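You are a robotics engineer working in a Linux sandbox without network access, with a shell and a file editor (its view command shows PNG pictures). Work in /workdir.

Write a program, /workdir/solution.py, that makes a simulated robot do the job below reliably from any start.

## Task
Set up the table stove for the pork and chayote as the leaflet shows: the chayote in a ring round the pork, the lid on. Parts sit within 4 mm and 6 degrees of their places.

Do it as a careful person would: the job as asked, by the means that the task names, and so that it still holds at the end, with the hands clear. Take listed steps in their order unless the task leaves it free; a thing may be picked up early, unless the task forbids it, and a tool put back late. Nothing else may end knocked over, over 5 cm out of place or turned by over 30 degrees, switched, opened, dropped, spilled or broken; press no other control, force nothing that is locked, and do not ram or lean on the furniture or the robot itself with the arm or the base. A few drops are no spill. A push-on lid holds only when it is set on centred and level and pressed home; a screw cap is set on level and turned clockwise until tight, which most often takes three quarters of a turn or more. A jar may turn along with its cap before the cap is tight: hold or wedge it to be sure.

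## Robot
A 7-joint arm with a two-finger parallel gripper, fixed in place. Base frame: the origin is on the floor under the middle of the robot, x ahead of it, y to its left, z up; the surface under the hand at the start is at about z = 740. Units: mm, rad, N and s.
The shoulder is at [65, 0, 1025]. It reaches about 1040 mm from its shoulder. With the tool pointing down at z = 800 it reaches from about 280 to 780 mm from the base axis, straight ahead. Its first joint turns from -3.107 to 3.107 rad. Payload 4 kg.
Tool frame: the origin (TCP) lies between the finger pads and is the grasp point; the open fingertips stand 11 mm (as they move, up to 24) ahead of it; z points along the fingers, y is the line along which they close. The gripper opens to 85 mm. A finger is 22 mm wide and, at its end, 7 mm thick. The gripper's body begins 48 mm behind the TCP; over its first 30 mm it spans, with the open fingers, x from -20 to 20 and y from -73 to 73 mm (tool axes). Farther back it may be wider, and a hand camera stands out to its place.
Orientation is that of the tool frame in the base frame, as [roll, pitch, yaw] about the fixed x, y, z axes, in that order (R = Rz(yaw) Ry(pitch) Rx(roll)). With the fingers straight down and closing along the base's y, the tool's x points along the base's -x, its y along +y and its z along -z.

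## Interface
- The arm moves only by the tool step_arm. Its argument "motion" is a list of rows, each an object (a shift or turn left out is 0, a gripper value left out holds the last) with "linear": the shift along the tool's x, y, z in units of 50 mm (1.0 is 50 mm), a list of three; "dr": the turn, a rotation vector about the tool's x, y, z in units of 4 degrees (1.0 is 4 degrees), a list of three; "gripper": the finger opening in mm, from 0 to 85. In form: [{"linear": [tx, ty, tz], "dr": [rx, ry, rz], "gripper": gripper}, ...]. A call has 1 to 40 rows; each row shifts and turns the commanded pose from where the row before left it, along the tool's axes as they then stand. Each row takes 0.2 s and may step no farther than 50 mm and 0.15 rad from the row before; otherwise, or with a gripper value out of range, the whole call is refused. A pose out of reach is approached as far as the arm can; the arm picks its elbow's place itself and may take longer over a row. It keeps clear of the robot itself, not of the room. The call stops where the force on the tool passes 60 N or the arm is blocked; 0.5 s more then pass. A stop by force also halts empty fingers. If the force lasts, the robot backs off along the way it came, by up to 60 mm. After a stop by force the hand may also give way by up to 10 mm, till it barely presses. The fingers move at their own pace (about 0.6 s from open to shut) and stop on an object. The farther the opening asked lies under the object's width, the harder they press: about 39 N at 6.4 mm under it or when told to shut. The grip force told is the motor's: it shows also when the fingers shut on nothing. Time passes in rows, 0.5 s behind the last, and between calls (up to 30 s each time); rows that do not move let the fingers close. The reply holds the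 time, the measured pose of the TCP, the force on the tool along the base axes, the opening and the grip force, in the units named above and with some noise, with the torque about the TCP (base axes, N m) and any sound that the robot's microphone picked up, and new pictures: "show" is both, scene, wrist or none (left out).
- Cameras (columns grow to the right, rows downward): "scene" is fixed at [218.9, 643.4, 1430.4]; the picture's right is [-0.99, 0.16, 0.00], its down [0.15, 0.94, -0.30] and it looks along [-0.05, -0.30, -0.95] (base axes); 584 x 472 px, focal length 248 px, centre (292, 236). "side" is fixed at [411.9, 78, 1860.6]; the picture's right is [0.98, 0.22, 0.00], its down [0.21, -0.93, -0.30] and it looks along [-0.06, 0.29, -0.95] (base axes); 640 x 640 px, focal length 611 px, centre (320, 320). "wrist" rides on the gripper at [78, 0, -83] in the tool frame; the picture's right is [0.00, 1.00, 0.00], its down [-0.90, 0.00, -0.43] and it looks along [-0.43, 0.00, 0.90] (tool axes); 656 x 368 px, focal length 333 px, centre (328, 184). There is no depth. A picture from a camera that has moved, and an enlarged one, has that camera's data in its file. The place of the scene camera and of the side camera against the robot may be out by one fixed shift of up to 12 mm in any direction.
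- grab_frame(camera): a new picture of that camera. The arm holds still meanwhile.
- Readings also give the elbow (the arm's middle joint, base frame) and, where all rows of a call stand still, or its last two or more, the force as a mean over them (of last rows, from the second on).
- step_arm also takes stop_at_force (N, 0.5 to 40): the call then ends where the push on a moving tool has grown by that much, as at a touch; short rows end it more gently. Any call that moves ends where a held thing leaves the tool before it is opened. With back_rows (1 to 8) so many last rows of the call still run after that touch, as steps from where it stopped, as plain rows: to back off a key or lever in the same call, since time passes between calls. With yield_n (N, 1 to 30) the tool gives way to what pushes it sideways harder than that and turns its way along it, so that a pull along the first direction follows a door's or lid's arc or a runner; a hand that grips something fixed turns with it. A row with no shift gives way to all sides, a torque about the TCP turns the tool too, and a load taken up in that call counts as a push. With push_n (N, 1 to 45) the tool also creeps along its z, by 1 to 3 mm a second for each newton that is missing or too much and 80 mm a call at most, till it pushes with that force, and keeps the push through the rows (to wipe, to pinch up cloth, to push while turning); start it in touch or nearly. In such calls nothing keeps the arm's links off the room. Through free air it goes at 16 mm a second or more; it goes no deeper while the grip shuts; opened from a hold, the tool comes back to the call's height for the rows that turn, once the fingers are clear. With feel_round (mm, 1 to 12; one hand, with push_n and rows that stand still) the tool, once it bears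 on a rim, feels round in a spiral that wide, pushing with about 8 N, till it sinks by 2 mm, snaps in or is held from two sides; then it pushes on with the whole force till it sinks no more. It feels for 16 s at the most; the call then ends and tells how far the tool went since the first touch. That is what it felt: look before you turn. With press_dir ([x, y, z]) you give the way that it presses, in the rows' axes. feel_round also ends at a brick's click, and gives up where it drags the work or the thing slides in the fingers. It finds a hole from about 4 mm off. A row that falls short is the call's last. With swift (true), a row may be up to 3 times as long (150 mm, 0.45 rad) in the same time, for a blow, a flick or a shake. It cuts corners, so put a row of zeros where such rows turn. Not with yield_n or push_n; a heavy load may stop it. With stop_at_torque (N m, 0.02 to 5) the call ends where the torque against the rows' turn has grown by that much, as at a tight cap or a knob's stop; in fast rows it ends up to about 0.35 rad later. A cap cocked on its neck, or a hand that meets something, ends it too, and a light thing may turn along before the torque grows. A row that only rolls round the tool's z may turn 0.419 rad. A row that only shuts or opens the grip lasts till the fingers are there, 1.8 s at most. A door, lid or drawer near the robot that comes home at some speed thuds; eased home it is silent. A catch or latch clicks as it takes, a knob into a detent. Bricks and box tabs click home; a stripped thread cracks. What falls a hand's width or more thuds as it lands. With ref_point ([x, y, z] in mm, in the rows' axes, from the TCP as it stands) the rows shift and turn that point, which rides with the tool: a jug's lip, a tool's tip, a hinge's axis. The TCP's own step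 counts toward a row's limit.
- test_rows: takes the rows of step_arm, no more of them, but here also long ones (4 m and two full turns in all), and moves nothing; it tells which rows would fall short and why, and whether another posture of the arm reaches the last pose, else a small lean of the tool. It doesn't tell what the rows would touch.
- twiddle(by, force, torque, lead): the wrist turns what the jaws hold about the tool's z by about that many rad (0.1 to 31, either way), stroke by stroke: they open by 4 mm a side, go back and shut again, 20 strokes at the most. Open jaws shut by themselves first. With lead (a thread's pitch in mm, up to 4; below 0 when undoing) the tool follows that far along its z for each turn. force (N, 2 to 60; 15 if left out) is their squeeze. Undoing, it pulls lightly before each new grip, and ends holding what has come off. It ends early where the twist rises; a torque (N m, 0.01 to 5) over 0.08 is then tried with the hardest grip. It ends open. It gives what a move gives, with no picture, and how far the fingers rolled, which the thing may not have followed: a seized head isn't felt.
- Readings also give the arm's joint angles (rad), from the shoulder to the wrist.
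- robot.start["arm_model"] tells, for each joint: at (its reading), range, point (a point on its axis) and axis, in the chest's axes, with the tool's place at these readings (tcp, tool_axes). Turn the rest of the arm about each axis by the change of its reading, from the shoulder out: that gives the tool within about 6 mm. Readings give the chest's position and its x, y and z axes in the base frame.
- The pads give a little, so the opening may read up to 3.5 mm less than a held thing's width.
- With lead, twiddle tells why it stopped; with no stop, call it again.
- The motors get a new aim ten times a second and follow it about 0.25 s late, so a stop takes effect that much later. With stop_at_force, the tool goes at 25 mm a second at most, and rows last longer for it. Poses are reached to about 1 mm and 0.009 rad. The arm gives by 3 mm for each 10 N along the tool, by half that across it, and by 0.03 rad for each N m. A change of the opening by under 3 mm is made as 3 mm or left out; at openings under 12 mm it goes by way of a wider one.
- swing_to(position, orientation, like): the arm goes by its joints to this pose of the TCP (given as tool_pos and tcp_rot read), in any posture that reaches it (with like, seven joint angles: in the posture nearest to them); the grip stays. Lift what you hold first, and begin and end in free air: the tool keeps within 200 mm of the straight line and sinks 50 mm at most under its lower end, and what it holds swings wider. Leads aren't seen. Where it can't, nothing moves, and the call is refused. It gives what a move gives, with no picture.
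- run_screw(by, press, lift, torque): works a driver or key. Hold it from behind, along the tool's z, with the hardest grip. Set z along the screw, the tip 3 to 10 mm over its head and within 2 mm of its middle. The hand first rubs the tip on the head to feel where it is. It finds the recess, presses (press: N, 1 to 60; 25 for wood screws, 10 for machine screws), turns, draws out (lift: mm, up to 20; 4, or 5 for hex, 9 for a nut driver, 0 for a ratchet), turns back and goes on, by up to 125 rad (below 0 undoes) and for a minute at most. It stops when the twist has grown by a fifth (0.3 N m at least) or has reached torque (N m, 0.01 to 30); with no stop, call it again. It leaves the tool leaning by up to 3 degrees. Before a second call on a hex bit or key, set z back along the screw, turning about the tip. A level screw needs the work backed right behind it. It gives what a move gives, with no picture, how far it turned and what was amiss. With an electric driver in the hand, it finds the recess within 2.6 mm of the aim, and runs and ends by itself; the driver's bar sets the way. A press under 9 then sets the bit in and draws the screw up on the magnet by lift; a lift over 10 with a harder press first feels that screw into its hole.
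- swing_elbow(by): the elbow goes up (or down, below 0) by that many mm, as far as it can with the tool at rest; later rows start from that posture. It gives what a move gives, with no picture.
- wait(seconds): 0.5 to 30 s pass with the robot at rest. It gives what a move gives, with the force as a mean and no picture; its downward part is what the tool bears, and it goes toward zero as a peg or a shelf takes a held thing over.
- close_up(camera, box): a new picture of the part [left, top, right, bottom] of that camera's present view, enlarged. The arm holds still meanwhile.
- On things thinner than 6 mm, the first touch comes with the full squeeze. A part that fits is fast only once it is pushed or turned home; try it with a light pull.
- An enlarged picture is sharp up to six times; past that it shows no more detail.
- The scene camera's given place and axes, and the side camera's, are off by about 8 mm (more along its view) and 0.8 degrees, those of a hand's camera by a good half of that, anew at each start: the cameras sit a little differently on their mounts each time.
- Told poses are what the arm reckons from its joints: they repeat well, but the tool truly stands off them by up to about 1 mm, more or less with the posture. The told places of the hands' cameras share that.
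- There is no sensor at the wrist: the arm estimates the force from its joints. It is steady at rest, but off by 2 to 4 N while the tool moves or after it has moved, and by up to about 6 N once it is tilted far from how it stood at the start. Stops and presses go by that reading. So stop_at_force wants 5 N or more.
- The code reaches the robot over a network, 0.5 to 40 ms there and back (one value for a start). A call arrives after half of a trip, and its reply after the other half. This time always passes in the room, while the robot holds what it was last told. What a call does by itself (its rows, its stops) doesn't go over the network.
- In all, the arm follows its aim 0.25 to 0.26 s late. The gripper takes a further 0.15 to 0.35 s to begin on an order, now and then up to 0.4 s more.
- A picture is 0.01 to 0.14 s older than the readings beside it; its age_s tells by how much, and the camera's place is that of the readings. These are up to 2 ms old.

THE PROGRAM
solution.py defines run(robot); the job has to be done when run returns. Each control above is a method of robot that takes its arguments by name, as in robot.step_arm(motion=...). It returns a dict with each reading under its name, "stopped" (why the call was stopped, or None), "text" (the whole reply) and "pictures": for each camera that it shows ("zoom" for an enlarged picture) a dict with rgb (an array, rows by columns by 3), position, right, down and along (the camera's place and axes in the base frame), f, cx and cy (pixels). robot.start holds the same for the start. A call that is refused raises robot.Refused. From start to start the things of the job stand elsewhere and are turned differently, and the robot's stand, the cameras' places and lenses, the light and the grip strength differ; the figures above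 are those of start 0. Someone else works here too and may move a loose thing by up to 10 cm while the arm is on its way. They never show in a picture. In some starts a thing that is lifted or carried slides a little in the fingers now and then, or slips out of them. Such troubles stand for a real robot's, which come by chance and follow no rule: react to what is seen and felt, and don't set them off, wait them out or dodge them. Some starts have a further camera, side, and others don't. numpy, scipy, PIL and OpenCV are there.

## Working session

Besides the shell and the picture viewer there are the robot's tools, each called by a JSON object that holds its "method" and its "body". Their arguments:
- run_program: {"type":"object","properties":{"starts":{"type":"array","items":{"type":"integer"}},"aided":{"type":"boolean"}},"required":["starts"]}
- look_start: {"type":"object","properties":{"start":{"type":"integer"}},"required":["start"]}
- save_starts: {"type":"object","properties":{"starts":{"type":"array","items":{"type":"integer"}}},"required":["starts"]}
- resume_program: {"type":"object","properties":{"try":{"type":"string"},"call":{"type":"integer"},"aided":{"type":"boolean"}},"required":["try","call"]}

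Start 0 reads:
t: 0.0
tool_pos: [-10.3, 459.8, 1049.3]
tcp_rot: [-3.141, 0.0, 3.14]
ft_force: [0.0, 0.0, 0.0]
ft_torque: [0.0, 0.0, 0.0]
finger_gap: 85.1
gripper_force: 0.0
joint angles: [1.655, 0.384, -0.099, 1.37, 0.037, 1.389, 1.389]
elbow: [51.9, 157.0, 1414.9]
chest position: [0.0, 0.0, 1025.0]
chest axes: [[1.0, 0.0, 0.0], [0.0, 1.0, 0.0], [0.0, 0.0, 1.0]]
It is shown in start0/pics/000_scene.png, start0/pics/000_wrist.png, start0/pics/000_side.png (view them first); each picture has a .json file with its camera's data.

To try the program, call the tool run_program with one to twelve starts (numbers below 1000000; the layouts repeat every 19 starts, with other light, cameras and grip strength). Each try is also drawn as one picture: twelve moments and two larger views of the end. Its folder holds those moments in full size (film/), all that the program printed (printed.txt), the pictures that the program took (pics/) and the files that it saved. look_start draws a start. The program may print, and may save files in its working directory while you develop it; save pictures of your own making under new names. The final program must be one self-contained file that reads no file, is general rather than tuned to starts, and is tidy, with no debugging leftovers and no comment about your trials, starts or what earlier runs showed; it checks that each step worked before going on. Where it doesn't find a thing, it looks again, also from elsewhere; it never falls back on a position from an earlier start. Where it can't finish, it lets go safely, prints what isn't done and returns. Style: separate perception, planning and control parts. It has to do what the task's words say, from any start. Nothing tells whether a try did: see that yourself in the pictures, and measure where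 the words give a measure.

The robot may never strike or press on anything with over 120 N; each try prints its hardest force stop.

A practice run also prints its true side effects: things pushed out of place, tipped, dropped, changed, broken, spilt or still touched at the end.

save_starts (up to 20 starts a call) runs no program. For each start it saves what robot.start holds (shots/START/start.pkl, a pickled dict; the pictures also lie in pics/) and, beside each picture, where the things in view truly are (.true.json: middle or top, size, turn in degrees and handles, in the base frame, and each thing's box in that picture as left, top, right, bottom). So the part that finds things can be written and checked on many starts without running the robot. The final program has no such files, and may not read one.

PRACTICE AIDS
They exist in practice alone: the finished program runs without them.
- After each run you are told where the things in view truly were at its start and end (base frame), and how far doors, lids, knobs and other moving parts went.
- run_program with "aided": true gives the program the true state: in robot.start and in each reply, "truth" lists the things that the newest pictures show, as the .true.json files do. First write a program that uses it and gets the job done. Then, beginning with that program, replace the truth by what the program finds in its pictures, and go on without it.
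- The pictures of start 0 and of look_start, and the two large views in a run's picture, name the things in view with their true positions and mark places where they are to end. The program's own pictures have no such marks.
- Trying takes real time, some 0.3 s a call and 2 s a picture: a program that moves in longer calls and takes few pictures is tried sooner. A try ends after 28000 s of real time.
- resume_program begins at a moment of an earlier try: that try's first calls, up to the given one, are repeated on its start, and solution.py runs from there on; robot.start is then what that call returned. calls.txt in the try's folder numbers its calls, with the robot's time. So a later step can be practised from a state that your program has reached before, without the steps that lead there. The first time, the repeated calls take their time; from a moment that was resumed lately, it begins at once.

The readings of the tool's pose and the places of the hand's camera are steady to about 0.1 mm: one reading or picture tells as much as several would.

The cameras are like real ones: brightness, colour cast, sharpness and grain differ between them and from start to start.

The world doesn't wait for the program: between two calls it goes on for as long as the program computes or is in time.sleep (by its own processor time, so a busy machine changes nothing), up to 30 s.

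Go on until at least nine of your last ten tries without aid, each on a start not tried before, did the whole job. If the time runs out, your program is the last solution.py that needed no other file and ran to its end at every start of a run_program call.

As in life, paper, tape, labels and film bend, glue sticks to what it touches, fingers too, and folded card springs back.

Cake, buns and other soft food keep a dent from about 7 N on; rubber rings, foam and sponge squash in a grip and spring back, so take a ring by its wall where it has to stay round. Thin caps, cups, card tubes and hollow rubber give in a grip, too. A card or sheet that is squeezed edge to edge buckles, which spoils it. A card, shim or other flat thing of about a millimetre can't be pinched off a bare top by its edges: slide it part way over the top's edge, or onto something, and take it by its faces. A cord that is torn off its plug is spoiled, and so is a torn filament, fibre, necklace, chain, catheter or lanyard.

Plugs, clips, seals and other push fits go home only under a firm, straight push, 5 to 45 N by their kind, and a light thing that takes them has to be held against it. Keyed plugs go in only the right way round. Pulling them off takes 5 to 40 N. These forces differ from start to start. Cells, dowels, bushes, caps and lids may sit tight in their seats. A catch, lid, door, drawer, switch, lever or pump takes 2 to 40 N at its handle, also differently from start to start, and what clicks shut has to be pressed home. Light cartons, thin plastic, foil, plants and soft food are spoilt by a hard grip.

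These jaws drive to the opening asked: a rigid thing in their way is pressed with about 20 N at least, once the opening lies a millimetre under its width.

```bash
cd /workdir; ls -laR . | head -50; cat start0/pics/*.json; nproc; free -g; python3 -c "import cv2,scipy,numpy;print(cv2.__version__,scipy.__version__,numpy.__version__)"
```

```text
.:
total 16
drwxr-xr-x  4 agent agent 4096 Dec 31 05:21 .
drwxr-xr-x 22 root  root  4096 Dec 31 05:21 ..
drwxr-xr-x  2 agent agent 4096 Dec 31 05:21 pics
drwxr-xr-x  3 agent agent 4096 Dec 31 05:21 start0

./pics:
total 8
drwxr-xr-x 2 agent agent 4096 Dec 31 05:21 .
drwxr-xr-x 4 agent agent 4096 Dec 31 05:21 ..

./start0:
total 12
drwxr-xr-x 3 agent agent 4096 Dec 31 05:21 .
drwxr-xr-x 4 agent agent 4096 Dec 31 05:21 ..
drwxr-xr-x 2 agent agent 4096 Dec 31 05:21 pics

./start0/pics:
total 1492
drwxr-xr-x 2 agent agent   4096 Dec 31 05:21 .
drwxr-xr-x 3 agent agent   4096 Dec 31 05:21 ..
-rw-r--r-- 1 agent agent    196 Jan  1  1970 000_scene.json
-rw-r--r-- 1 agent agent 497978 Jan  1  1970 000_scene.png
-rw-r--r-- 1 agent agent    192 Jan  1  1970 000_side.json
-rw-r--r-- 1 agent agent 625597 Jan  1  1970 000_side.png
-rw-r--r-- 1 agent agent    190 Jan  1  1970 000_wrist.json
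-rw-r--r-- 1 agent agent 380667 Jan  1  1970 000_wrist.png
{"position": [218.9, 643.4, 1430.4], "right": [-0.9878, 0.1557, 0.0], "down": [0.1485, 0.9425, -0.2995], "along": [-0.0466, -0.2959, -0.9541], "f": 247.5, "cx": 292.0, "cy": 236.0, "age_s": 0.029}{"position": [411.9, 78.0, 1860.6], "right": [0.9759, 0.2181, 0.0], "down": [0.2082, -0.9318, -0.2972], "along": [-0.0648, 0.29, -0.9548], "f": 611.4, "cx": 320.0, "cy": 320.0, "age_s": 0.042}{"position": [-87.0, 458.3, 1131.1], "right": [0.002, 1.0, -0.0], "down": [0.9031, -0.0019, 0.4295], "along": [0.4295, -0.001, -0.9031], "f": 333.1, "cx": 328.0, "cy": 184.0, "age_s": 0.024}2
               total        used        free      shared  buff/cache   available
Mem:               3           0           3           0           0           3
Swap:              0           0           0
4.12.0 1.16.1 2.3.5
```

View /workdir/start0/pics/000_scene.png

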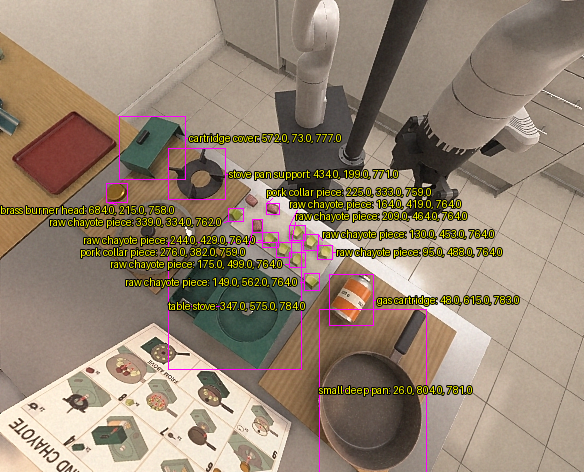

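View /workdir/start0/pics/000_wrist.png

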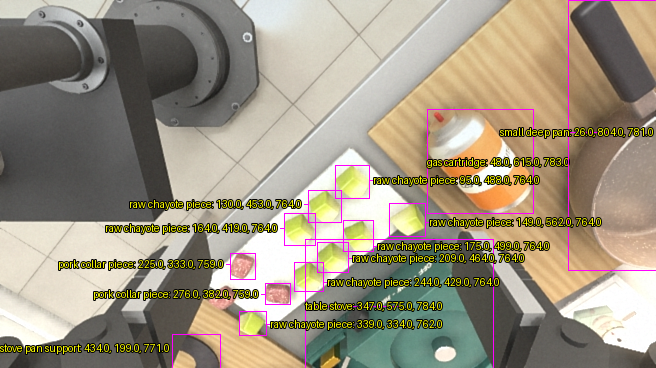

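View /workdir/start0/pics/000_side.png

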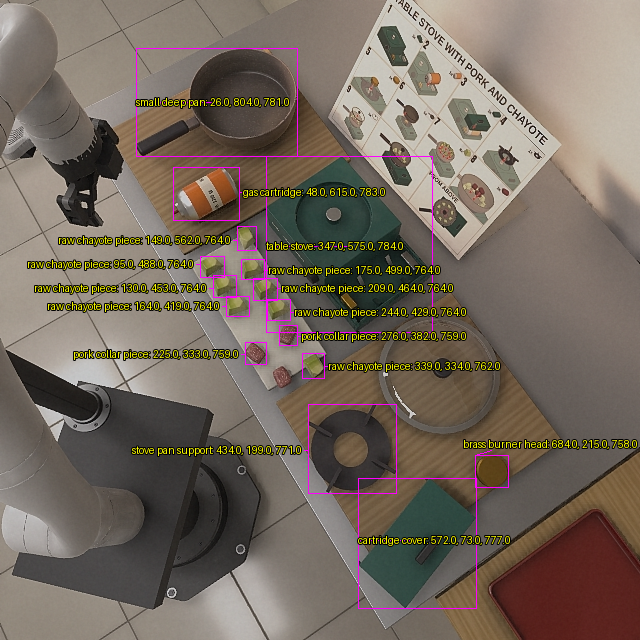

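{"method": "save_starts", "body": {"starts": [0,1,2,3,4,5,6,7,8,9,10,11,12,13,14,15,16,17,18]}}

```text
shots/0: start.pkl, pics/000_scene.true.json, pics/000_wrist.true.json, pics/000_side.true.json
shots/1: start.pkl, pics/000_scene.true.json, pics/000_wrist.true.json, pics/000_side.true.json
shots/2: start.pkl, pics/000_scene.true.json, pics/000_wrist.true.json, pics/000_side.true.json
shots/3: start.pkl, pics/000_scene.true.json, pics/000_wrist.true.json, pics/000_side.true.json
shots/4: start.pkl, pics/000_scene.true.json, pics/000_wrist.true.json, pics/000_side.true.json
shots/5: start.pkl, pics/000_scene.true.json, pics/000_wrist.true.json, pics/000_side.true.json
shots/6: start.pkl, pics/000_scene.true.json, pics/000_wrist.true.json, pics/000_side.true.json
shots/7: start.pkl, pics/000_scene.true.json, pics/000_wrist.true.json, pics/000_side.true.json
shots/8: start.pkl, pics/000_scene.true.json, pics/000_wrist.true.json, pics/000_side.true.json
shots/9: start.pkl, pics/000_scene.true.json, pics/000_wrist.true.json, pics/000_side.true.json
shots/10: start.pkl, pics/000_scene.true.json, pics/000_wrist.true.json, pics/000_side.true.json
shots/11: start.pkl, pics/000_scene.true.json, pics/000_wrist.true.json, pics/000_side.true.json
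shots/12: start.pkl, pics/000_scene.true.json, pics/000_wrist.true.json, pics/000_side.true.json
shots/13: start.pkl, pics/000_scene.true.json, pics/000_wrist.true.json, pics/000_side.true.json
shots/14: start.pkl, pics/000_scene.true.json, pics/000_wrist.true.json, pics/000_side.true.json
shots/15: start.pkl, pics/000_scene.true.json, pics/000_wrist.true.json, pics/000_side.true.json
shots/16: start.pkl, pics/000_scene.true.json, pics/000_wrist.true.json, pics/000_side.true.json
shots/17: start.pkl, pics/000_scene.true.json, pics/000_wrist.true.json, pics/000_side.true.json
shots/18: start.pkl, pics/000_scene.true.json, pics/000_wrist.true.json, pics/000_side.true.json
```

```bash
cd /workdir; cat > solution.py <<'E'
from PIL import Image
def run(robot):
    print({k:v for k,v in robot.start.items() if k!='pictures'})
    print([m for m in dir(robot) if not m.startswith('_')])
    for i,b in enumerate([[325,0,565,260],[360,10,460,110],[420,50,520,150],[450,110,550,210],[330,70,430,170],[380,110,480,210],[410,160,510,260],[260,150,440,340],[300,240,420,360],[160,150,260,250],[300,395,410,505],[350,440,520,610],[370,320,510,460],[130,30,310,180]]):
        r=robot.close_up(camera='side',box=b)
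        print(r['text'], r['pictures']['zoom']['rgb'].shape)
E
```

```text
(no output)
```

{"method": "run_program", "body": {"starts": [0], "aided": true}}

```text
start 0: the program ran to its end; ended at 1 s after 14 calls; force stops 0; side effects: none; picture: runs/002_start0/film.png
truly, at the start (base frame, mm): table stove middle [347.0, 575.0, 784.0], turned -40.0 degrees; gas cartridge middle [48.0, 615.0, 783.0], turned -45.0 degrees; cartridge cover middle [572.0, 73.0, 777.0], turned -29.0 degrees; stove pan support middle [434.0, 199.0, 771.0], turned 28.0 degrees; brass burner head middle [684.0, 215.0, 758.0], turned 13.0 degrees; small deep pan middle [26.0, 804.0, 781.0], turned -45.0 degrees; raw chayote piece middle [149.0, 562.0, 764.0], turned -48.0 degrees; raw chayote piece middle [95.0, 488.0, 764.0], turned 53.0 degrees; raw chayote piece middle [175.0, 499.0, 764.0], turned 37.0 degrees; raw chayote piece middle [130.0, 453.0, 764.0], turned 45.0 degrees; raw chayote piece middle [209.0, 464.0, 764.0], turned 53.0 degrees; raw chayote piece middle [164.0, 419.0, 764.0], turned 37.0 degrees; raw chayote piece middle [244.0, 429.0, 764.0], turned 45.0 degrees; raw chayote piece middle [339.0, 334.0, 762.0], turned -40.0 degrees; pork collar piece middle [276.0, 382.0, 759.0], turned 80.0 degrees; pork collar piece middle [225.0, 333.0, 759.0], turned 152.0 degrees
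truly, at the end (base frame, mm): table stove middle [347.0, 575.0, 784.0], turned -40.0 degrees; gas cartridge middle [48.0, 615.0, 783.0], turned -45.0 degrees; cartridge cover middle [572.0, 73.0, 777.0], turned -29.0 degrees; stove pan support middle [434.0, 199.0, 771.0], turned 28.0 degrees; brass burner head middle [684.0, 215.0, 758.0], turned 13.0 degrees; small deep pan middle [26.0, 804.0, 781.0], turned -45.0 degrees; raw chayote piece middle [149.0, 562.0, 764.0], turned -48.0 degrees; raw chayote piece middle [95.0, 488.0, 764.0], turned 53.0 degrees; raw chayote piece middle [175.0, 499.0, 764.0], turned 37.0 degrees; raw chayote piece middle [130.0, 453.0, 764.0], turned 45.0 degrees; raw chayote piece middle [209.0, 464.0, 764.0], turned 53.0 degrees; raw chayote piece middle [164.0, 419.0, 764.0], turned 37.0 degrees; raw chayote piece middle [244.0, 429.0, 764.0], turned 45.0 degrees; raw chayote piece middle [339.0, 334.0, 762.0], turned -40.0 degrees; pork collar piece middle [276.0, 382.0, 759.0], turned 80.0 degrees; pork collar piece middle [225.0, 333.0, 759.0], turned 152.0 degrees
': 'raw chayote piece', 'centre': [209.0, 464.0, 764.0], 'size': [42.0, 33.0, 28.0], 'yaw': 53.0, 'tilt': 0, 'foot_top_z': [750.0, 778.0]}, {'name': 'raw chayote piece', 'centre': [164.0, 419.0, 764.0], 'size': [42.0, 33.0, 28.0], 'yaw': 37.0, 'tilt': 0, 'foot_top_z': [750.0, 778.0]}, {'name': 'raw chayote piece', 'centre': [244.0, 429.0, 764.0], 'size': [42.0, 33.0, 28.0], 'yaw': 45.0, 'tilt': 0, 'foot_top_z': [750.0, 778.0]}, {'name': 'raw chayote piece', 'centre': [339.0, 334.0, 762.0], 'size': [42.0, 33.0, 28.0], 'yaw': -40.0, 'tilt': 23, 'foot_top_z': [740.0, 783.0]}, {'name': 'pork collar piece', 'centre': [276.0, 382.0, 759.0], 'size': [37.0, 28.0, 17.0], 'yaw':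 80.0, 'tilt': 0, 'foot_top_z': [750.0, 767.0]}, {'name': 'pork collar piece', 'centre': [225.0, 333.0, 759.0], 'size': [37.0, 28.0, 17.0], 'yaw': 152.0, 'tilt': 0, 'foot_top_z': [750.0, 767.0]}], 'arm_model': {'at': [1.65387, 0.38327, -0.09879, 1.37078, 0.03718, 1.38876, 1.38841], 'range': [[-3.05433, 3.05433], [-2.19911, 2.19911], [-3.05433, 3.05433], [0.03491, 2.53073], [-3.05433, 3.05433], [-2.04204, 2.04204], [-3.05433, 3.05433]], 'point': [[60.0, 0.0, -128.4], [65.4, 0.4, 0.0], [65.2, 79.4, 195.1], [52.4, 156.7, 390.5], [9.1, 357.2, 353.1], [-9.9, 459.7, 334.0], [-10.1, 459.7, 166.5]], 'axis': [[0.0, 0.0, 1.0], [-0.9965, -0.083, 0.0], [0.031, -0.3727, -0.9274], [-0.9841, -0.1737, 0.0369], [0.1775, -0.9674, 0.1805], [-0.9836, -0.1804, 0.0003], [0.0004, -0.0005, 1.0]], 'slides': [False, False, False, False, False, False, False], 'tcp': [-10.2, 459.8, 24.5], 'tool_axes': [[-1.0, 0.0009, 0.0004], [0.0009, 1.0, 0.0005], [-0.0004, 0.0005, -1.0]]}}
['Refused', 'start']
2.46 times; it has an f, cx and cy of its own (640, 640, 3)
6.40 times; it has an f, cx and cy of its own (640, 640, 3)
6.40 times; it has an f, cx and cy of its own (640, 640, 3)
6.40 times; it has an f, cx and cy of its own (640, 640, 3)
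6.40 times; it has an f, cx and cy of its own (640, 640, 3)
6.40 times; it has an f, cx and cy of its own (640, 640, 3)
6.40 times; it has an f, cx and cy of its own (640, 640, 3)
3.37 times; it has an f, cx and cy of its own (640, 640, 3)
5.33 times; it has an f, cx and cy of its own (640, 640, 3)
6.40 times; it has an f, cx and cy of its own (640, 640, 3)
5.82 times; it has an f, cx and cy of its own (640, 640, 3)
3.76 times; it has an f, cx and cy of its own (640, 640, 3)
4.57 times; it has an f, cx and cy of its own (640, 640, 3)
3.56 times; it has an f, cx and cy of its own (640, 640, 3)
```

```bash
cd /workdir; ls -R runs | head -60; cat shots/0/pics/000_side.true.json; echo; head -c 3000 runs/002_start0/printed.txt
```

```text
runs:
002_start0

runs/002_start0:
calls.txt
film
film.png
pics
printed.txt
solution.py

runs/002_start0/film:
00_0s.png
01_0s.png
02_0s.png
03_0s.png
04_0s.png
05_0s.png
06_1s.png
07_1s.png
08_1s.png
09_1s.png
10_1s.png
11_1s.png

runs/002_start0/pics:
000_scene.json
000_scene.png
000_side.json
000_side.png
000_wrist.json
000_wrist.png
001_zoom.json
001_zoom.png
002_zoom.json
002_zoom.png
003_zoom.json
003_zoom.png
004_zoom.json
004_zoom.png
005_zoom.json
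005_zoom.png
006_zoom.json
006_zoom.png
007_zoom.json
007_zoom.png
008_zoom.json
008_zoom.png
009_zoom.json
009_zoom.png
010_zoom.json
010_zoom.png
011_zoom.json
011_zoom.png
012_zoom.json
012_zoom.png
013_zoom.json
013_zoom.png
014_zoom.json
014_zoom.png
{"time_s": 0.0, "things": [{"name": "table stove", "centre": [347.0, 575.0, 784.0], "size": [285.0, 199.0, 88.0], "yaw": -40.0, "tilt": 0, "foot_top_z": [740.0, 828.0], "box": [266, 156, 432, 332]}, {"name": "gas cartridge", "centre": [48.0, 615.0, 783.0], "size": [66.0, 131.0, 66.0], "yaw": -45.0, "tilt": 2, "foot_top_z": [749.0, 817.0], "box": [173, 167, 239, 220]}, {"name": "cartridge cover", "centre": [572.0, 73.0, 777.0], "size": [98.0, 185.0, 64.0], "yaw": -29.0, "tilt": 3, "foot_top_z": [740.0, 814.0], "box": [358, 478, 476, 608]}, {"name": "stove pan support", "centre": [434.0, 199.0, 771.0], "size": [142.0, 142.0, 42.0], "yaw": 28.0, "tilt": 0, "foot_top_z": [750.0, 792.0], "box": [308, 404, 396, 493]}, {"name": "brass burner head", "centre": [684.0, 215.0, 758.0], "size": [55.0, 55.0, 16.0], "yaw": 13.0, "tilt": 0, "foot_top_z": [750.0, 766.0], "box": [475, 455, 508, 487]}, {"name": "small deep pan", "centre": [26.0, 804.0, 781.0], "size": [220.0, 355.0, 62.0], "yaw": -45.0, "tilt": 0, "foot_top_z": [750.0, 812.0], "box": [136, 48, 297, 156]}, {"name": "raw chayote piece", "centre": [149.0, 562.0, 764.0], "size": [42.0, 33.0, 28.0], "yaw": -48.0, "tilt": 0, "foot_top_z": [750.0, 778.0], "box": [237, 226, 256, 250]}, {"name": "raw chayote piece", "centre": [95.0, 488.0, 764.0], "size": [42.0, 33.0, 28.0], "yaw": 53.0, "tilt": 0, "foot_top_z": [750.0, 778.0], "box": [200, 256, 224, 277]}, {"name": "raw chayote piece", "centre": [175.0, 499.0, 764.0], "size": [42.0, 33.0, 28.0], "yaw": 37.0, "tilt": 0, "foot_top_z":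 [750.0, 778.0], "box": [241, 259, 264, 279]}, {"name": "raw chayote piece", "centre": [130.0, 453.0, 764.0], "size": [42.0, 33.0, 28.0], "yaw": 45.0, "tilt": 0, "foot_top_z": [750.0, 778.0], "box": [213, 275, 236, 297]}, {"name": "raw chayote piece", "centre": [209.0, 464.0, 764.0], "size": [42.0, 33.0, 28.0], "yaw": 53.0, "tilt": 0, "foot_top_z": [750.0, 778.0], "box": [253, 278, 277, 300]}, {"name": "raw chayote piece", "centre": [164.0, 419.0, 764.0], "size": [42.0, 33.0, 28.0], "yaw": 37.0, "tilt": 0, "foot_top_z": [750.0, 778.0], "box": [226, 296, 249, 316]}, {"name": "raw chayote piece", "centre": [244.0, 429.0, 764.0], "size": [42.0, 33.0, 28.0], "yaw": 45.0, "tilt": 0, "foot_top_z": [750.0, 778.0], "box": [267, 299, 290, 320]}, {"name": "raw chayote piece", "centre": [339.0, 334.0, 762.0], "size": [42.0, 33.0, 28.0], "yaw": -40.0, "tilt": 23, "foot_top_z": [740.0, 783.0], "box": [302, 353, 324, 378]}, {"name": "pork collar piece", "centre": [276.0, 382.0, 759.0], "size": [37.0, 28.0, 17.0], "yaw": 80.0, "tilt": 0, "foot_top_z": [750.0, 767.0], "box": [279, 325, 297, 345]}, {"name": "pork collar piece", "centre": [225.0, 333.0, 759.0], "size": [37.0, 28.0, 17.0], "yaw": 152.0, "tilt": 0, "foot_top_z": [750.0, 767.0], "box": [245, 342, 266, 364]}]}
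{'stopped': None, 'text': 't: 0.0\ntool_pos: [-10.3, 459.8, 1049.3]\ntcp_rot: [-3.141, 0.0, 3.14]\nft_force: [0.0, 0.0, 0.0]\nft_torque: [0.0, 0.0, 0.0]\nfinger_gap: 85.1\ngripper_force: 0.0\njoint angles: [1.655, 0.384, -0.099, 1.37, 0.037, 1.389, 1.389]\nelbow: [51.9, 157.0, 1414.9]\nchest position: [0.0, 0.0, 1025.0]\nchest axes: [[1.0, 0.0, 0.0], [0.0, 1.0, 0.0], [0.0, 0.0, 1.0]]', 't': 0.0, 'tool_pos': [-10.3, 459.8, 1049.3], 'tcp_rot': [-3.141, 0.0, 3.14], 'ft_force': [0.0, 0.0, 0.0], 'ft_torque': [0.0, 0.0, 0.0], 'finger_gap': 85.1, 'gripper_force': 0.0, 'joint angles': [1.655, 0.384, -0.099, 1.37, 0.037, 1.389, 1.389], 'elbow': [51.9, 157.0, 1414.9], 'chest position': [0.0, 0.0, 1025.0], 'chest axes': [[1.0, 0.0, 0.0], [0.0, 1.0, 0.0], [0.0, 0.0, 1.0]], 'truth': [{'name': 'table stove', 'centre': [347.0, 575.0, 784.0], 'size': [285.0, 199.0, 88.0], 'yaw': -40.0, 'tilt': 0, 'foot_top_z': [740.0, 828.0]}, {'name': 'gas cartridge', 'centre': [48.0, 615.0, 783.0], 'size': [66.0, 131.0, 66.0], 'yaw': -45.0, 'tilt': 2, 'foot_top_z': [749.0, 817.0]}, {'name': 'cartridge cover', 'centre': [572.0, 73.0, 777.0], 'size': [98.0, 185.0, 64.0], 'yaw': -29.0, 'tilt': 3, 'foot_top_z': [740.0, 814.0]}, {'name': 'stove pan support', 'centre': [434.0, 199.0, 771.0], 'size': [142.0, 142.0, 42.0], 'yaw': 28.0, 'tilt': 0, 'foot_top_z': [750.0, 792.0]}, {'name': 'brass burner head', 'centre': [684.0, 215.0, 758.0], 'size': [55.0, 55.0, 16.0], 'yaw': 13.0, 'tilt': 0, 'foot_top_z': [750.0, 766.0]}, {'name': 'small deep pan', 'centre': [26.0, 804.0, 781.0], 'size': [220.0, 355.0, 62.0], 'yaw': -45.0, 'tilt': 0, 'foot_top_z': [750.0, 812.0]}, {'name': 'raw chayote piece', 'centre': [149.0, 562.0, 764.0], 'size': [42.0, 33.0, 28.0], 'yaw': -48.0, 'tilt': 0, 'foot_top_z': [750.0, 778.0]}, {'name':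 'raw chayote piece', 'centre': [95.0, 488.0, 764.0], 'size': [42.0, 33.0, 28.0], 'yaw': 53.0, 'tilt': 0, 'foot_top_z': [750.0, 778.0]}, {'name': 'raw chayote piece', 'centre': [175.0, 499.0, 764.0], 'size': [42.0, 33.0, 28.0], 'yaw': 37.0, 'tilt': 0, 'foot_top_z': [750.0, 778.0]}, {'name': 'raw chayote piece', 'centre': [130.0, 453.0, 764.0], 'size': [42.0, 33.0, 28.0], 'yaw': 45.0, 'tilt': 0, 'foot_top_z': [750.0, 778.0]}, {'name': 'raw chayote piece', 'centre': [209.0, 464.0, 764.0], 'size': [42.0, 33.0, 28.0], 'yaw': 53.0, 'tilt': 0, 'foot_top_z': [750.0, 778.0]}, {'name': 'raw chayote piece', 'centre': [164.0, 419.0, 764.0], 'size': [42.0, 33.0, 28.0], 'yaw': 37.0, 'tilt': 0, 'foot_top_z': [750.0, 778.0]}, {'name': 'raw chayote piece', 'centre': [244.0, 429.0, 764.0], 'size': [42.0, 33.0, 28.0], 'yaw': 45.0, 'tilt': 0, 'foot_top_z': [750.0, 778.0]}, {'name': 'raw chayote piece', 'centre': [339.0, 334.0, 762.0], 'size': [42.0, 33.0, 28.0], 'yaw': -40.0, 'tilt': 23, 'foot_top_z': [740.0, 783.0]}, {'name': 'pork collar piece', 'centre': [276.0, 382.0, 759.0], 'size': [37.0, 28.0, 17.0], 'yaw': 80.0, 'tilt': 0, 'foot_top_z': [750.0, 767.0]}, {'name': 'pork collar piece', 'c
```

View /workdir/runs/002_start0/pics/001_zoom.png

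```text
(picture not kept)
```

View /workdir/runs/002_start0/pics/008_zoom.png

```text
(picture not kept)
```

View /workdir/runs/002_start0/film.png

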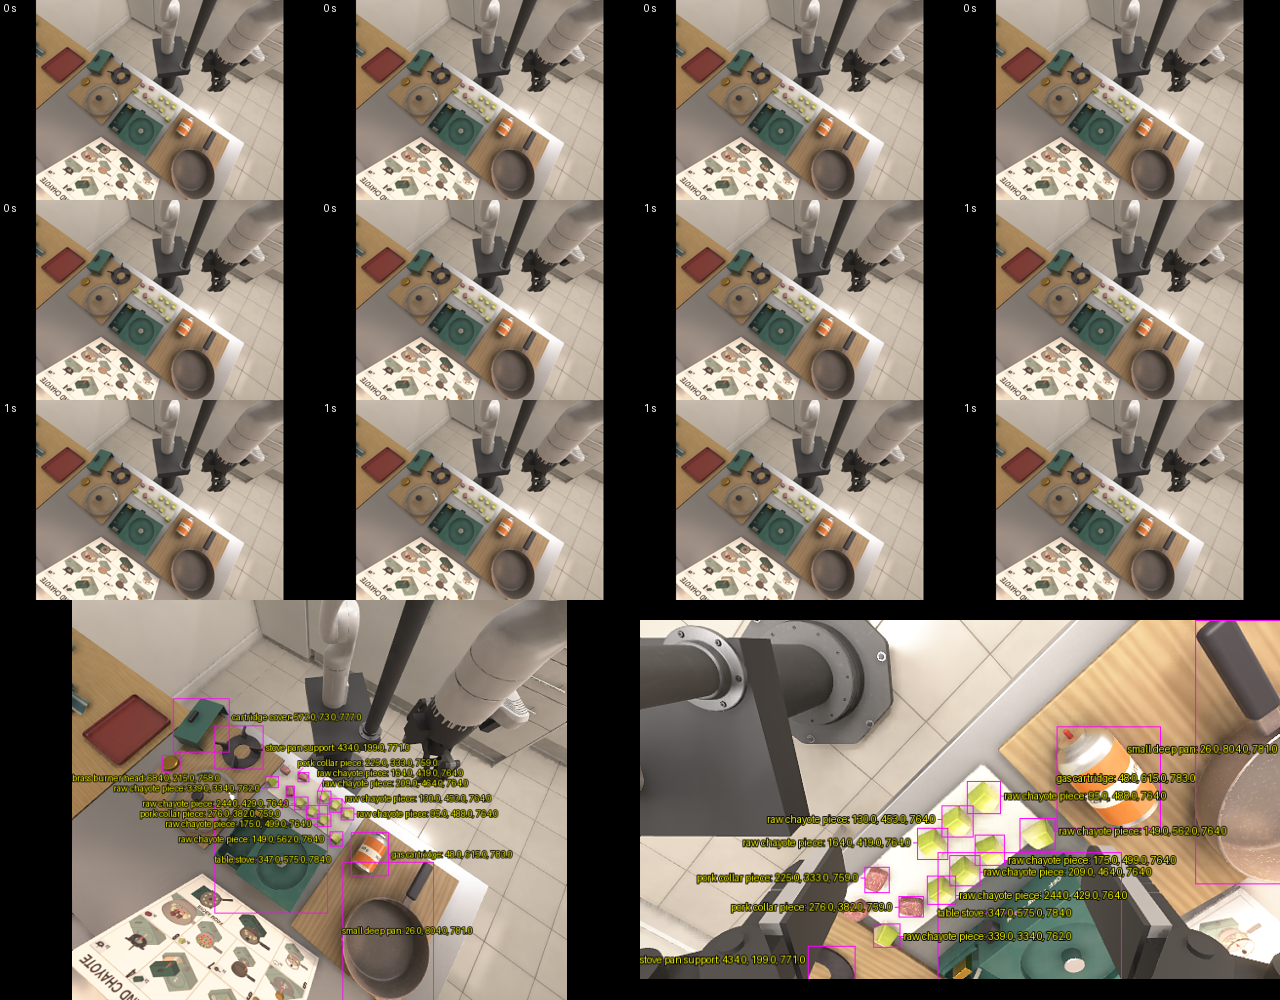

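```bash
cd /workdir; mkdir -p dev; cat > dev/mont.py <<'E'
import sys,cv2,numpy as np
def mont(files,out,cols=3,size=None,label=True):
    ims=[]
    for f in files:
        im=cv2.imread(f) if isinstance(f,str) else f
        if size:
            s=size/max(im.shape[:2]); im=cv2.resize(im,None,fx=s,fy=s,interpolation=cv2.INTER_AREA if s<1 else cv2.INTER_CUBIC)
        im=im.copy()
        if label and isinstance(f,str): cv2.putText(im,f[-32:],(3,12),0,0.4,(0,255,255),1)
        ims.append(im)
    h=max(i.shape[0] for i in ims); w=max(i.shape[1] for i in ims)
    rows=(len(ims)+cols-1)//cols
    M=np.zeros((rows*h,cols*w,3),np.uint8)
    for k,i in enumerate(ims):
        M[k//cols*h:k//cols*h+i.shape[0],k%cols*w:k%cols*w+i.shape[1]]=i
    cv2.imwrite(out,M)
if __name__=='__main__':
    mont(sys.argv[4:],sys.argv[1],int(sys.argv[2]),int(sys.argv[3]) or None)
E
python3 dev/mont.py /tmp/a.png 3 0 runs/002_start0/pics/0{09,10,11,12,13,14}_zoom.png
python3 dev/mont.py /tmp/b.png 3 0 shots/{1,2,3,4,5,6}/pics/000_side.png
python3 - <<'E'
import pickle,json
for s in range(19):
    d=pickle.load(open(f'shots/{s}/start.pkl','rb'))
    print(s,d['tool_pos'],d['tcp_rot'],d['joint angles'],d['chest position'],d['arm_model']['point'][1])
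    for k,p in d['pictures'].items(): print('   ',k,p['rgb'].shape,p['position'],p['along'],p['f'])
E
```

```text
0 [-10.3, 459.8, 1049.3] [-3.141, 0.0, 3.14] [1.655, 0.384, -0.099, 1.37, 0.037, 1.389, 1.389] [0.0, 0.0, 1025.0] [65.4, 0.4, 0.0]
    scene (472, 584, 3) [ 218.9  643.4 1430.4] [-0.0466 -0.2959 -0.9541] 247.5
    wrist (368, 656, 3) [ -87.   458.3 1131.1] [ 0.4295 -0.001  -0.9031] 333.1
    side (640, 640, 3) [ 411.9   78.  1860.6] [-0.0648  0.29   -0.9548] 611.4
1 [454.4, 297.6, 1056.5] [3.141, 0.0, 3.141] [0.585, 0.452, -0.098, 1.243, 0.044, 1.45, 2.463] [0.2, 0.0, 1024.6] [63.0, -4.5, 0.0]
    scene (472, 584, 3) [  54.9  492.6 1431.2] [ 0.2151 -0.3278 -0.9199] 253.8
    wrist (368, 656, 3) [ 377.9  296.6 1139.1] [ 4.317e-01 -5.000e-04 -9.020e-01] 333.1
    side (640, 640, 3) [ 325.3  -82.  2274.5] [ 0.0918  0.1541 -0.9838] 821.0
2 [194.3, 416.6, 1068.2] [3.142, 0.0, 3.14] [1.241, 0.307, -0.019, 1.417, 0.005, 1.417, 1.88] [0.1, 0.1, 1024.7] [65.1, -1.7, 0.0]
    scene (472, 584, 3) [ 397.6  644.3 1430.8] [-0.1089 -0.2564 -0.9604] 248.3
    wrist (368, 656, 3) [ 118.5  415.6 1150.7] [ 0.4298  0.0015 -0.903 ] 333.1
    side (640, 640, 3) [ 329.6   94.4 1884.2] [ 0.0638  0.303  -0.9508] 522.2
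3 [486.9, -46.8, 1048.0] [3.141, -0.002, 3.142] [2.182, -0.805, 1.473, 1.525, 0.805, 1.674, 2.496] [-0.0, 0.1, 1024.8] [64.4, 3.1, 0.0]
    scene (472, 584, 3) [ 395.3  641.4 1432.1] [-0.2072 -0.3794 -0.9017] 215.2
    wrist (368, 656, 3) [ 409.   -45.7 1130.3] [ 4.294e-01  6.000e-04 -9.031e-01] 333.1
    side (640, 640, 3) [  49.1  -24.7 2273.9] [ 0.2738  0.0688 -0.9593] 663.4
4 [195.9, 320.6, 1118.7] [-3.14, 0.0, -3.14] [1.162, 0.082, -0.003, 1.538, 0.0, 1.522, 1.976] [-0.1, -0.0, 1024.8] [64.9, -2.1, 0.0]
    scene (472, 584, 3) [ 395.2  498.1 1430. ] [-0.2132 -0.0861 -0.9732] 217.8
    wrist (368, 656, 3) [ 117.6  321.1 1201.4] [ 4.290e-01 -7.000e-04 -9.033e-01] 333.1
    side (640, 640, 3) [ 656.5  523.9 1911.2] [-0.228  -0.123  -0.9659] 596.6
5 [151.9, 344.3, 1103.1] [-3.138, 0.005, 3.135] [1.302, 0.105, -0.009, 1.562, 0.007, 1.477, 1.822] [-0.0, 0.0, 1024.9] [65.2, -1.4, 0.0]
    scene (472, 584, 3) [  54.9  644.8 1430.6] [ 0.2209 -0.2338 -0.9469] 215.1
    wrist (368, 656, 3) [  75.2  343.7 1185.3] [ 0.435  -0.0048 -0.9004] 333.1
    side (640, 640, 3) [ 317.4  716.9 1898.5] [-0.061  -0.2814 -0.9577] 539.3
6 [512.2, 61.5, 1024.5] [3.141, 0.0, 3.141] [-0.527, 0.627, -1.168, 1.44, 0.574, 1.447, 2.503] [0.2, -0.3, 1024.6] [57.3, -4.6, 0.0]
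    scene (472, 584, 3) [ 220.2  644.2 1430.2] [ 0.0095 -0.2574 -0.9663] 195.7
    wrist (368, 656, 3) [ 436.2   62.5 1106.9] [ 4.316e-01 -4.000e-04 -9.021e-01] 333.1
    side (640, 640, 3) [ 204.   511.7 1957.8] [ 0.0489 -0.1152 -0.9921] 622.1
7 [268.9, 263.2, 1121.2] [3.138, 0.002, -3.138] [0.887, 0.051, -0.01, 1.567, 0.0, 1.522, 2.248] [0.2, -0.0, 1024.8] [64.2, -3.4, 0.0]
    scene (472, 584, 3) [  59.6  646.9 1431.8] [ 0.4263 -0.1367 -0.8942] 201.3
    wrist (368, 656, 3) [ 193.4  263.3 1203.3] [ 0.4314  0.0049 -0.9021] 333.1
    side (640, 640, 3) [ 360.5  210.5 1953.6] [ 0.0531  0.1691 -0.9842] 527.1
8 [452.3, 83.1, 1090.7] [-3.141, 0.0, 3.141] [-0.565, 0.417, -1.168, 1.447, 0.382, 1.525, 2.555] [0.1, -0.1, 1024.8] [57.1, -4.5, 0.0]
    scene (472, 584, 3) [ 222.5  641.4 1431.3] [ 0.1079 -0.3822 -0.9178] 195.7
    wrist (368, 656, 3) [ 376.8   83.5 1173.3] [ 4.303e-01  8.000e-04 -9.027e-01] 333.1
    side (640, 640, 3) [  90.8  323.7 1930.4] [ 0.2386  0.1397 -0.961 ] 560.0
9 [423.8, 305.1, 1083.9] [3.14, 0.0, 3.14] [0.688, 0.393, -0.01, 1.243, 0.003, 1.506, 2.443] [0.2, -0.0, 1024.8] [63.4, -4.2, 0.0]
    scene (472, 584, 3) [  51.6  642.2 1430.9] [ 0.0726 -0.3462 -0.9353] 209.8
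    wrist (368, 656, 3) [ 347.1  306.  1166.6] [ 0.4308 -0.0011 -0.9025] 333.1
    side (640, 640, 3) [ 161.5  163.2 1908.6] [ 0.1311  0.2736 -0.9529] 520.1
10 [456.3, 18.9, 1065.7] [3.138, 0.0, 3.138] [2.255, -0.757, 1.391, 1.581, 0.747, 1.684, 2.314] [-0.0, 0.0, 1024.8] [64.2, 3.4, 0.0]
    scene (472, 584, 3) [ 219.7  645.1 1430. ] [-0.0129 -0.2143 -0.9767] 195.7
    wrist (368, 656, 3) [ 378.8   20.1 1148.1] [ 0.4293  0.0021 -0.9032] 333.1
    side (640, 640, 3) [  -7.9  214.6 1897.5] [ 0.2773  0.1786 -0.9441] 553.9
11 [417.0, 348.5, 1080.9] [-3.141, 0.0, 3.142] [0.705, 0.459, -0.113, 1.154, 0.049, 1.531, 2.332] [0.1, -0.1, 1024.8] [63.5, -4.1, 0.0]
    scene (472, 584, 3) [ 396.6  643.7 1431.1] [-0.153  -0.2821 -0.9471] 284.9
    wrist (368, 656, 3) [ 340.3  347.6 1163.5] [ 0.4307 -0.001  -0.9025] 333.1
    side (640, 640, 3) [ 156.8  214.9 1925.7] [ 0.1947  0.2365 -0.9519] 512.8
12 [138.4, 403.3, 1031.2] [-3.141, 0.0, -3.141] [1.326, 0.267, -0.065, 1.597, 0.017, 1.279, 1.749] [0.1, -0.0, 1024.9] [65.2, -1.3, 0.0]
    scene (472, 584, 3) [ 221.2  645.8 1430.3] [ 0.0512 -0.1859 -0.9812] 195.7
    wrist (368, 656, 3) [  62.1  402.2 1113.7] [ 0.432  -0.0016 -0.9019] 333.1
    side (640, 640, 3) [ 220.5   54.2 1918. ] [ 0.1201  0.2743 -0.9541] 521.3
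13 [485.1, 245.5, 1033.5] [3.14, 0.002, -3.141] [0.276, 0.482, -0.407, 1.307, 0.187, 1.388, 2.468] [-0.2, -0.0, 1024.7] [61.5, -5.2, 0.0]
    scene (472, 584, 3) [ 218.8  493.6 1430.4] [-0.0546 -0.2865 -0.9565] 195.7
    wrist (368, 656, 3) [ 409.   244.6 1115.6] [ 0.4308  0.002  -0.9025] 333.1
    side (640, 640, 3) [-114.2  318.3 1893.8] [ 0.3106  0.0776 -0.9474] 618.2
14 [443.1, 123.6, 1104.1] [3.14, 0.001, -3.138] [-0.476, 0.442, -1.234, 1.405, 0.415, 1.58, 2.426] [0.1, 0.1, 1024.8] [57.5, -4.8, 0.0]
    scene (472, 584, 3) [ 395.3  639.8 1432.5] [-0.2109 -0.4543 -0.8655] 195.7
    wrist (368, 656, 3) [ 367.   123.7 1186.7] [ 0.4336  0.0042 -0.9011] 333.1
    side (640, 640, 3) [ 122.8  352.  1914.4] [ 0.2165  0.0982 -0.9713] 588.5
15 [458.6, 26.1, 1085.3] [-3.138, 0.0, -3.14] [-0.784, 0.66, -1.588, 1.466, 0.665, 1.667, 2.407] [-0.2, 0.1, 1024.8] [56.2, -3.8, 0.0]
    scene (472, 584, 3) [ 221.8  637.7 1433.2] [ 0.083  -0.5439 -0.8351] 224.6
    wrist (368, 656, 3) [ 380.    27.  1166.9] [ 0.4305 -0.003  -0.9026] 333.1
    side (640, 640, 3) [ 175.8  306.6 1930.6] [ 0.2635 -0.1922 -0.9453] 621.2
16 [441.5, 127.2, 1066.0] [-3.141, -0.002, -3.141] [-0.436, 0.419, -1.122, 1.511, 0.379, 1.45, 2.443] [0.0, 0.1, 1024.8] [57.7, -4.9, 0.0]
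    scene (472, 584, 3) [ 230.8  495.8 1272.7] [ 0.4799 -0.1873 -0.8571] 195.7
    wrist (368, 656, 3) [ 364.1  126.8 1148.8] [ 0.4295  0.0014 -0.903 ] 333.1
    side (640, 640, 3) [  89.5  202.  2223. ] [ 0.2648  0.0179 -0.9641] 684.2
17 [450.8, 88.6, 1114.7] [-3.14, 0.002, -3.138] [-0.56, 0.426, -1.222, 1.377, 0.401, 1.607, 2.529] [-0.0, 0.1, 1024.7] [57.1, -4.6, 0.0]
    scene (472, 584, 3) [ 229.7  640.5 1434. ] [ 0.433  -0.4218 -0.7966] 221.8
    wrist (368, 656, 3) [ 372.6   89.4 1196.9] [ 4.329e-01 -9.000e-04 -9.014e-01] 333.1
    side (640, 640, 3) [ 320.8  240.1 2310.1] [ 0.0741 -0.1201 -0.99  ] 670.2
18 [92.8, 457.3, 1035.5] [3.14, 0.0, -3.14] [1.47, 0.372, -0.04, 1.431, 0.016, 1.339, 1.634] [0.1, 0.1, 1024.8] [65.3, -0.5, 0.0]
    scene (472, 584, 3) [ 218.6  643.9 1430.3] [-0.0591 -0.2688 -0.9614] 243.9
    wrist (368, 656, 3) [  15.5  458.3 1117.9] [ 0.4293  0.001  -0.9031] 333.1
    side (640, 640, 3) [ 333.5   15.7 1917.3] [ 0.1081  0.3567 -0.9279] 622.8
```

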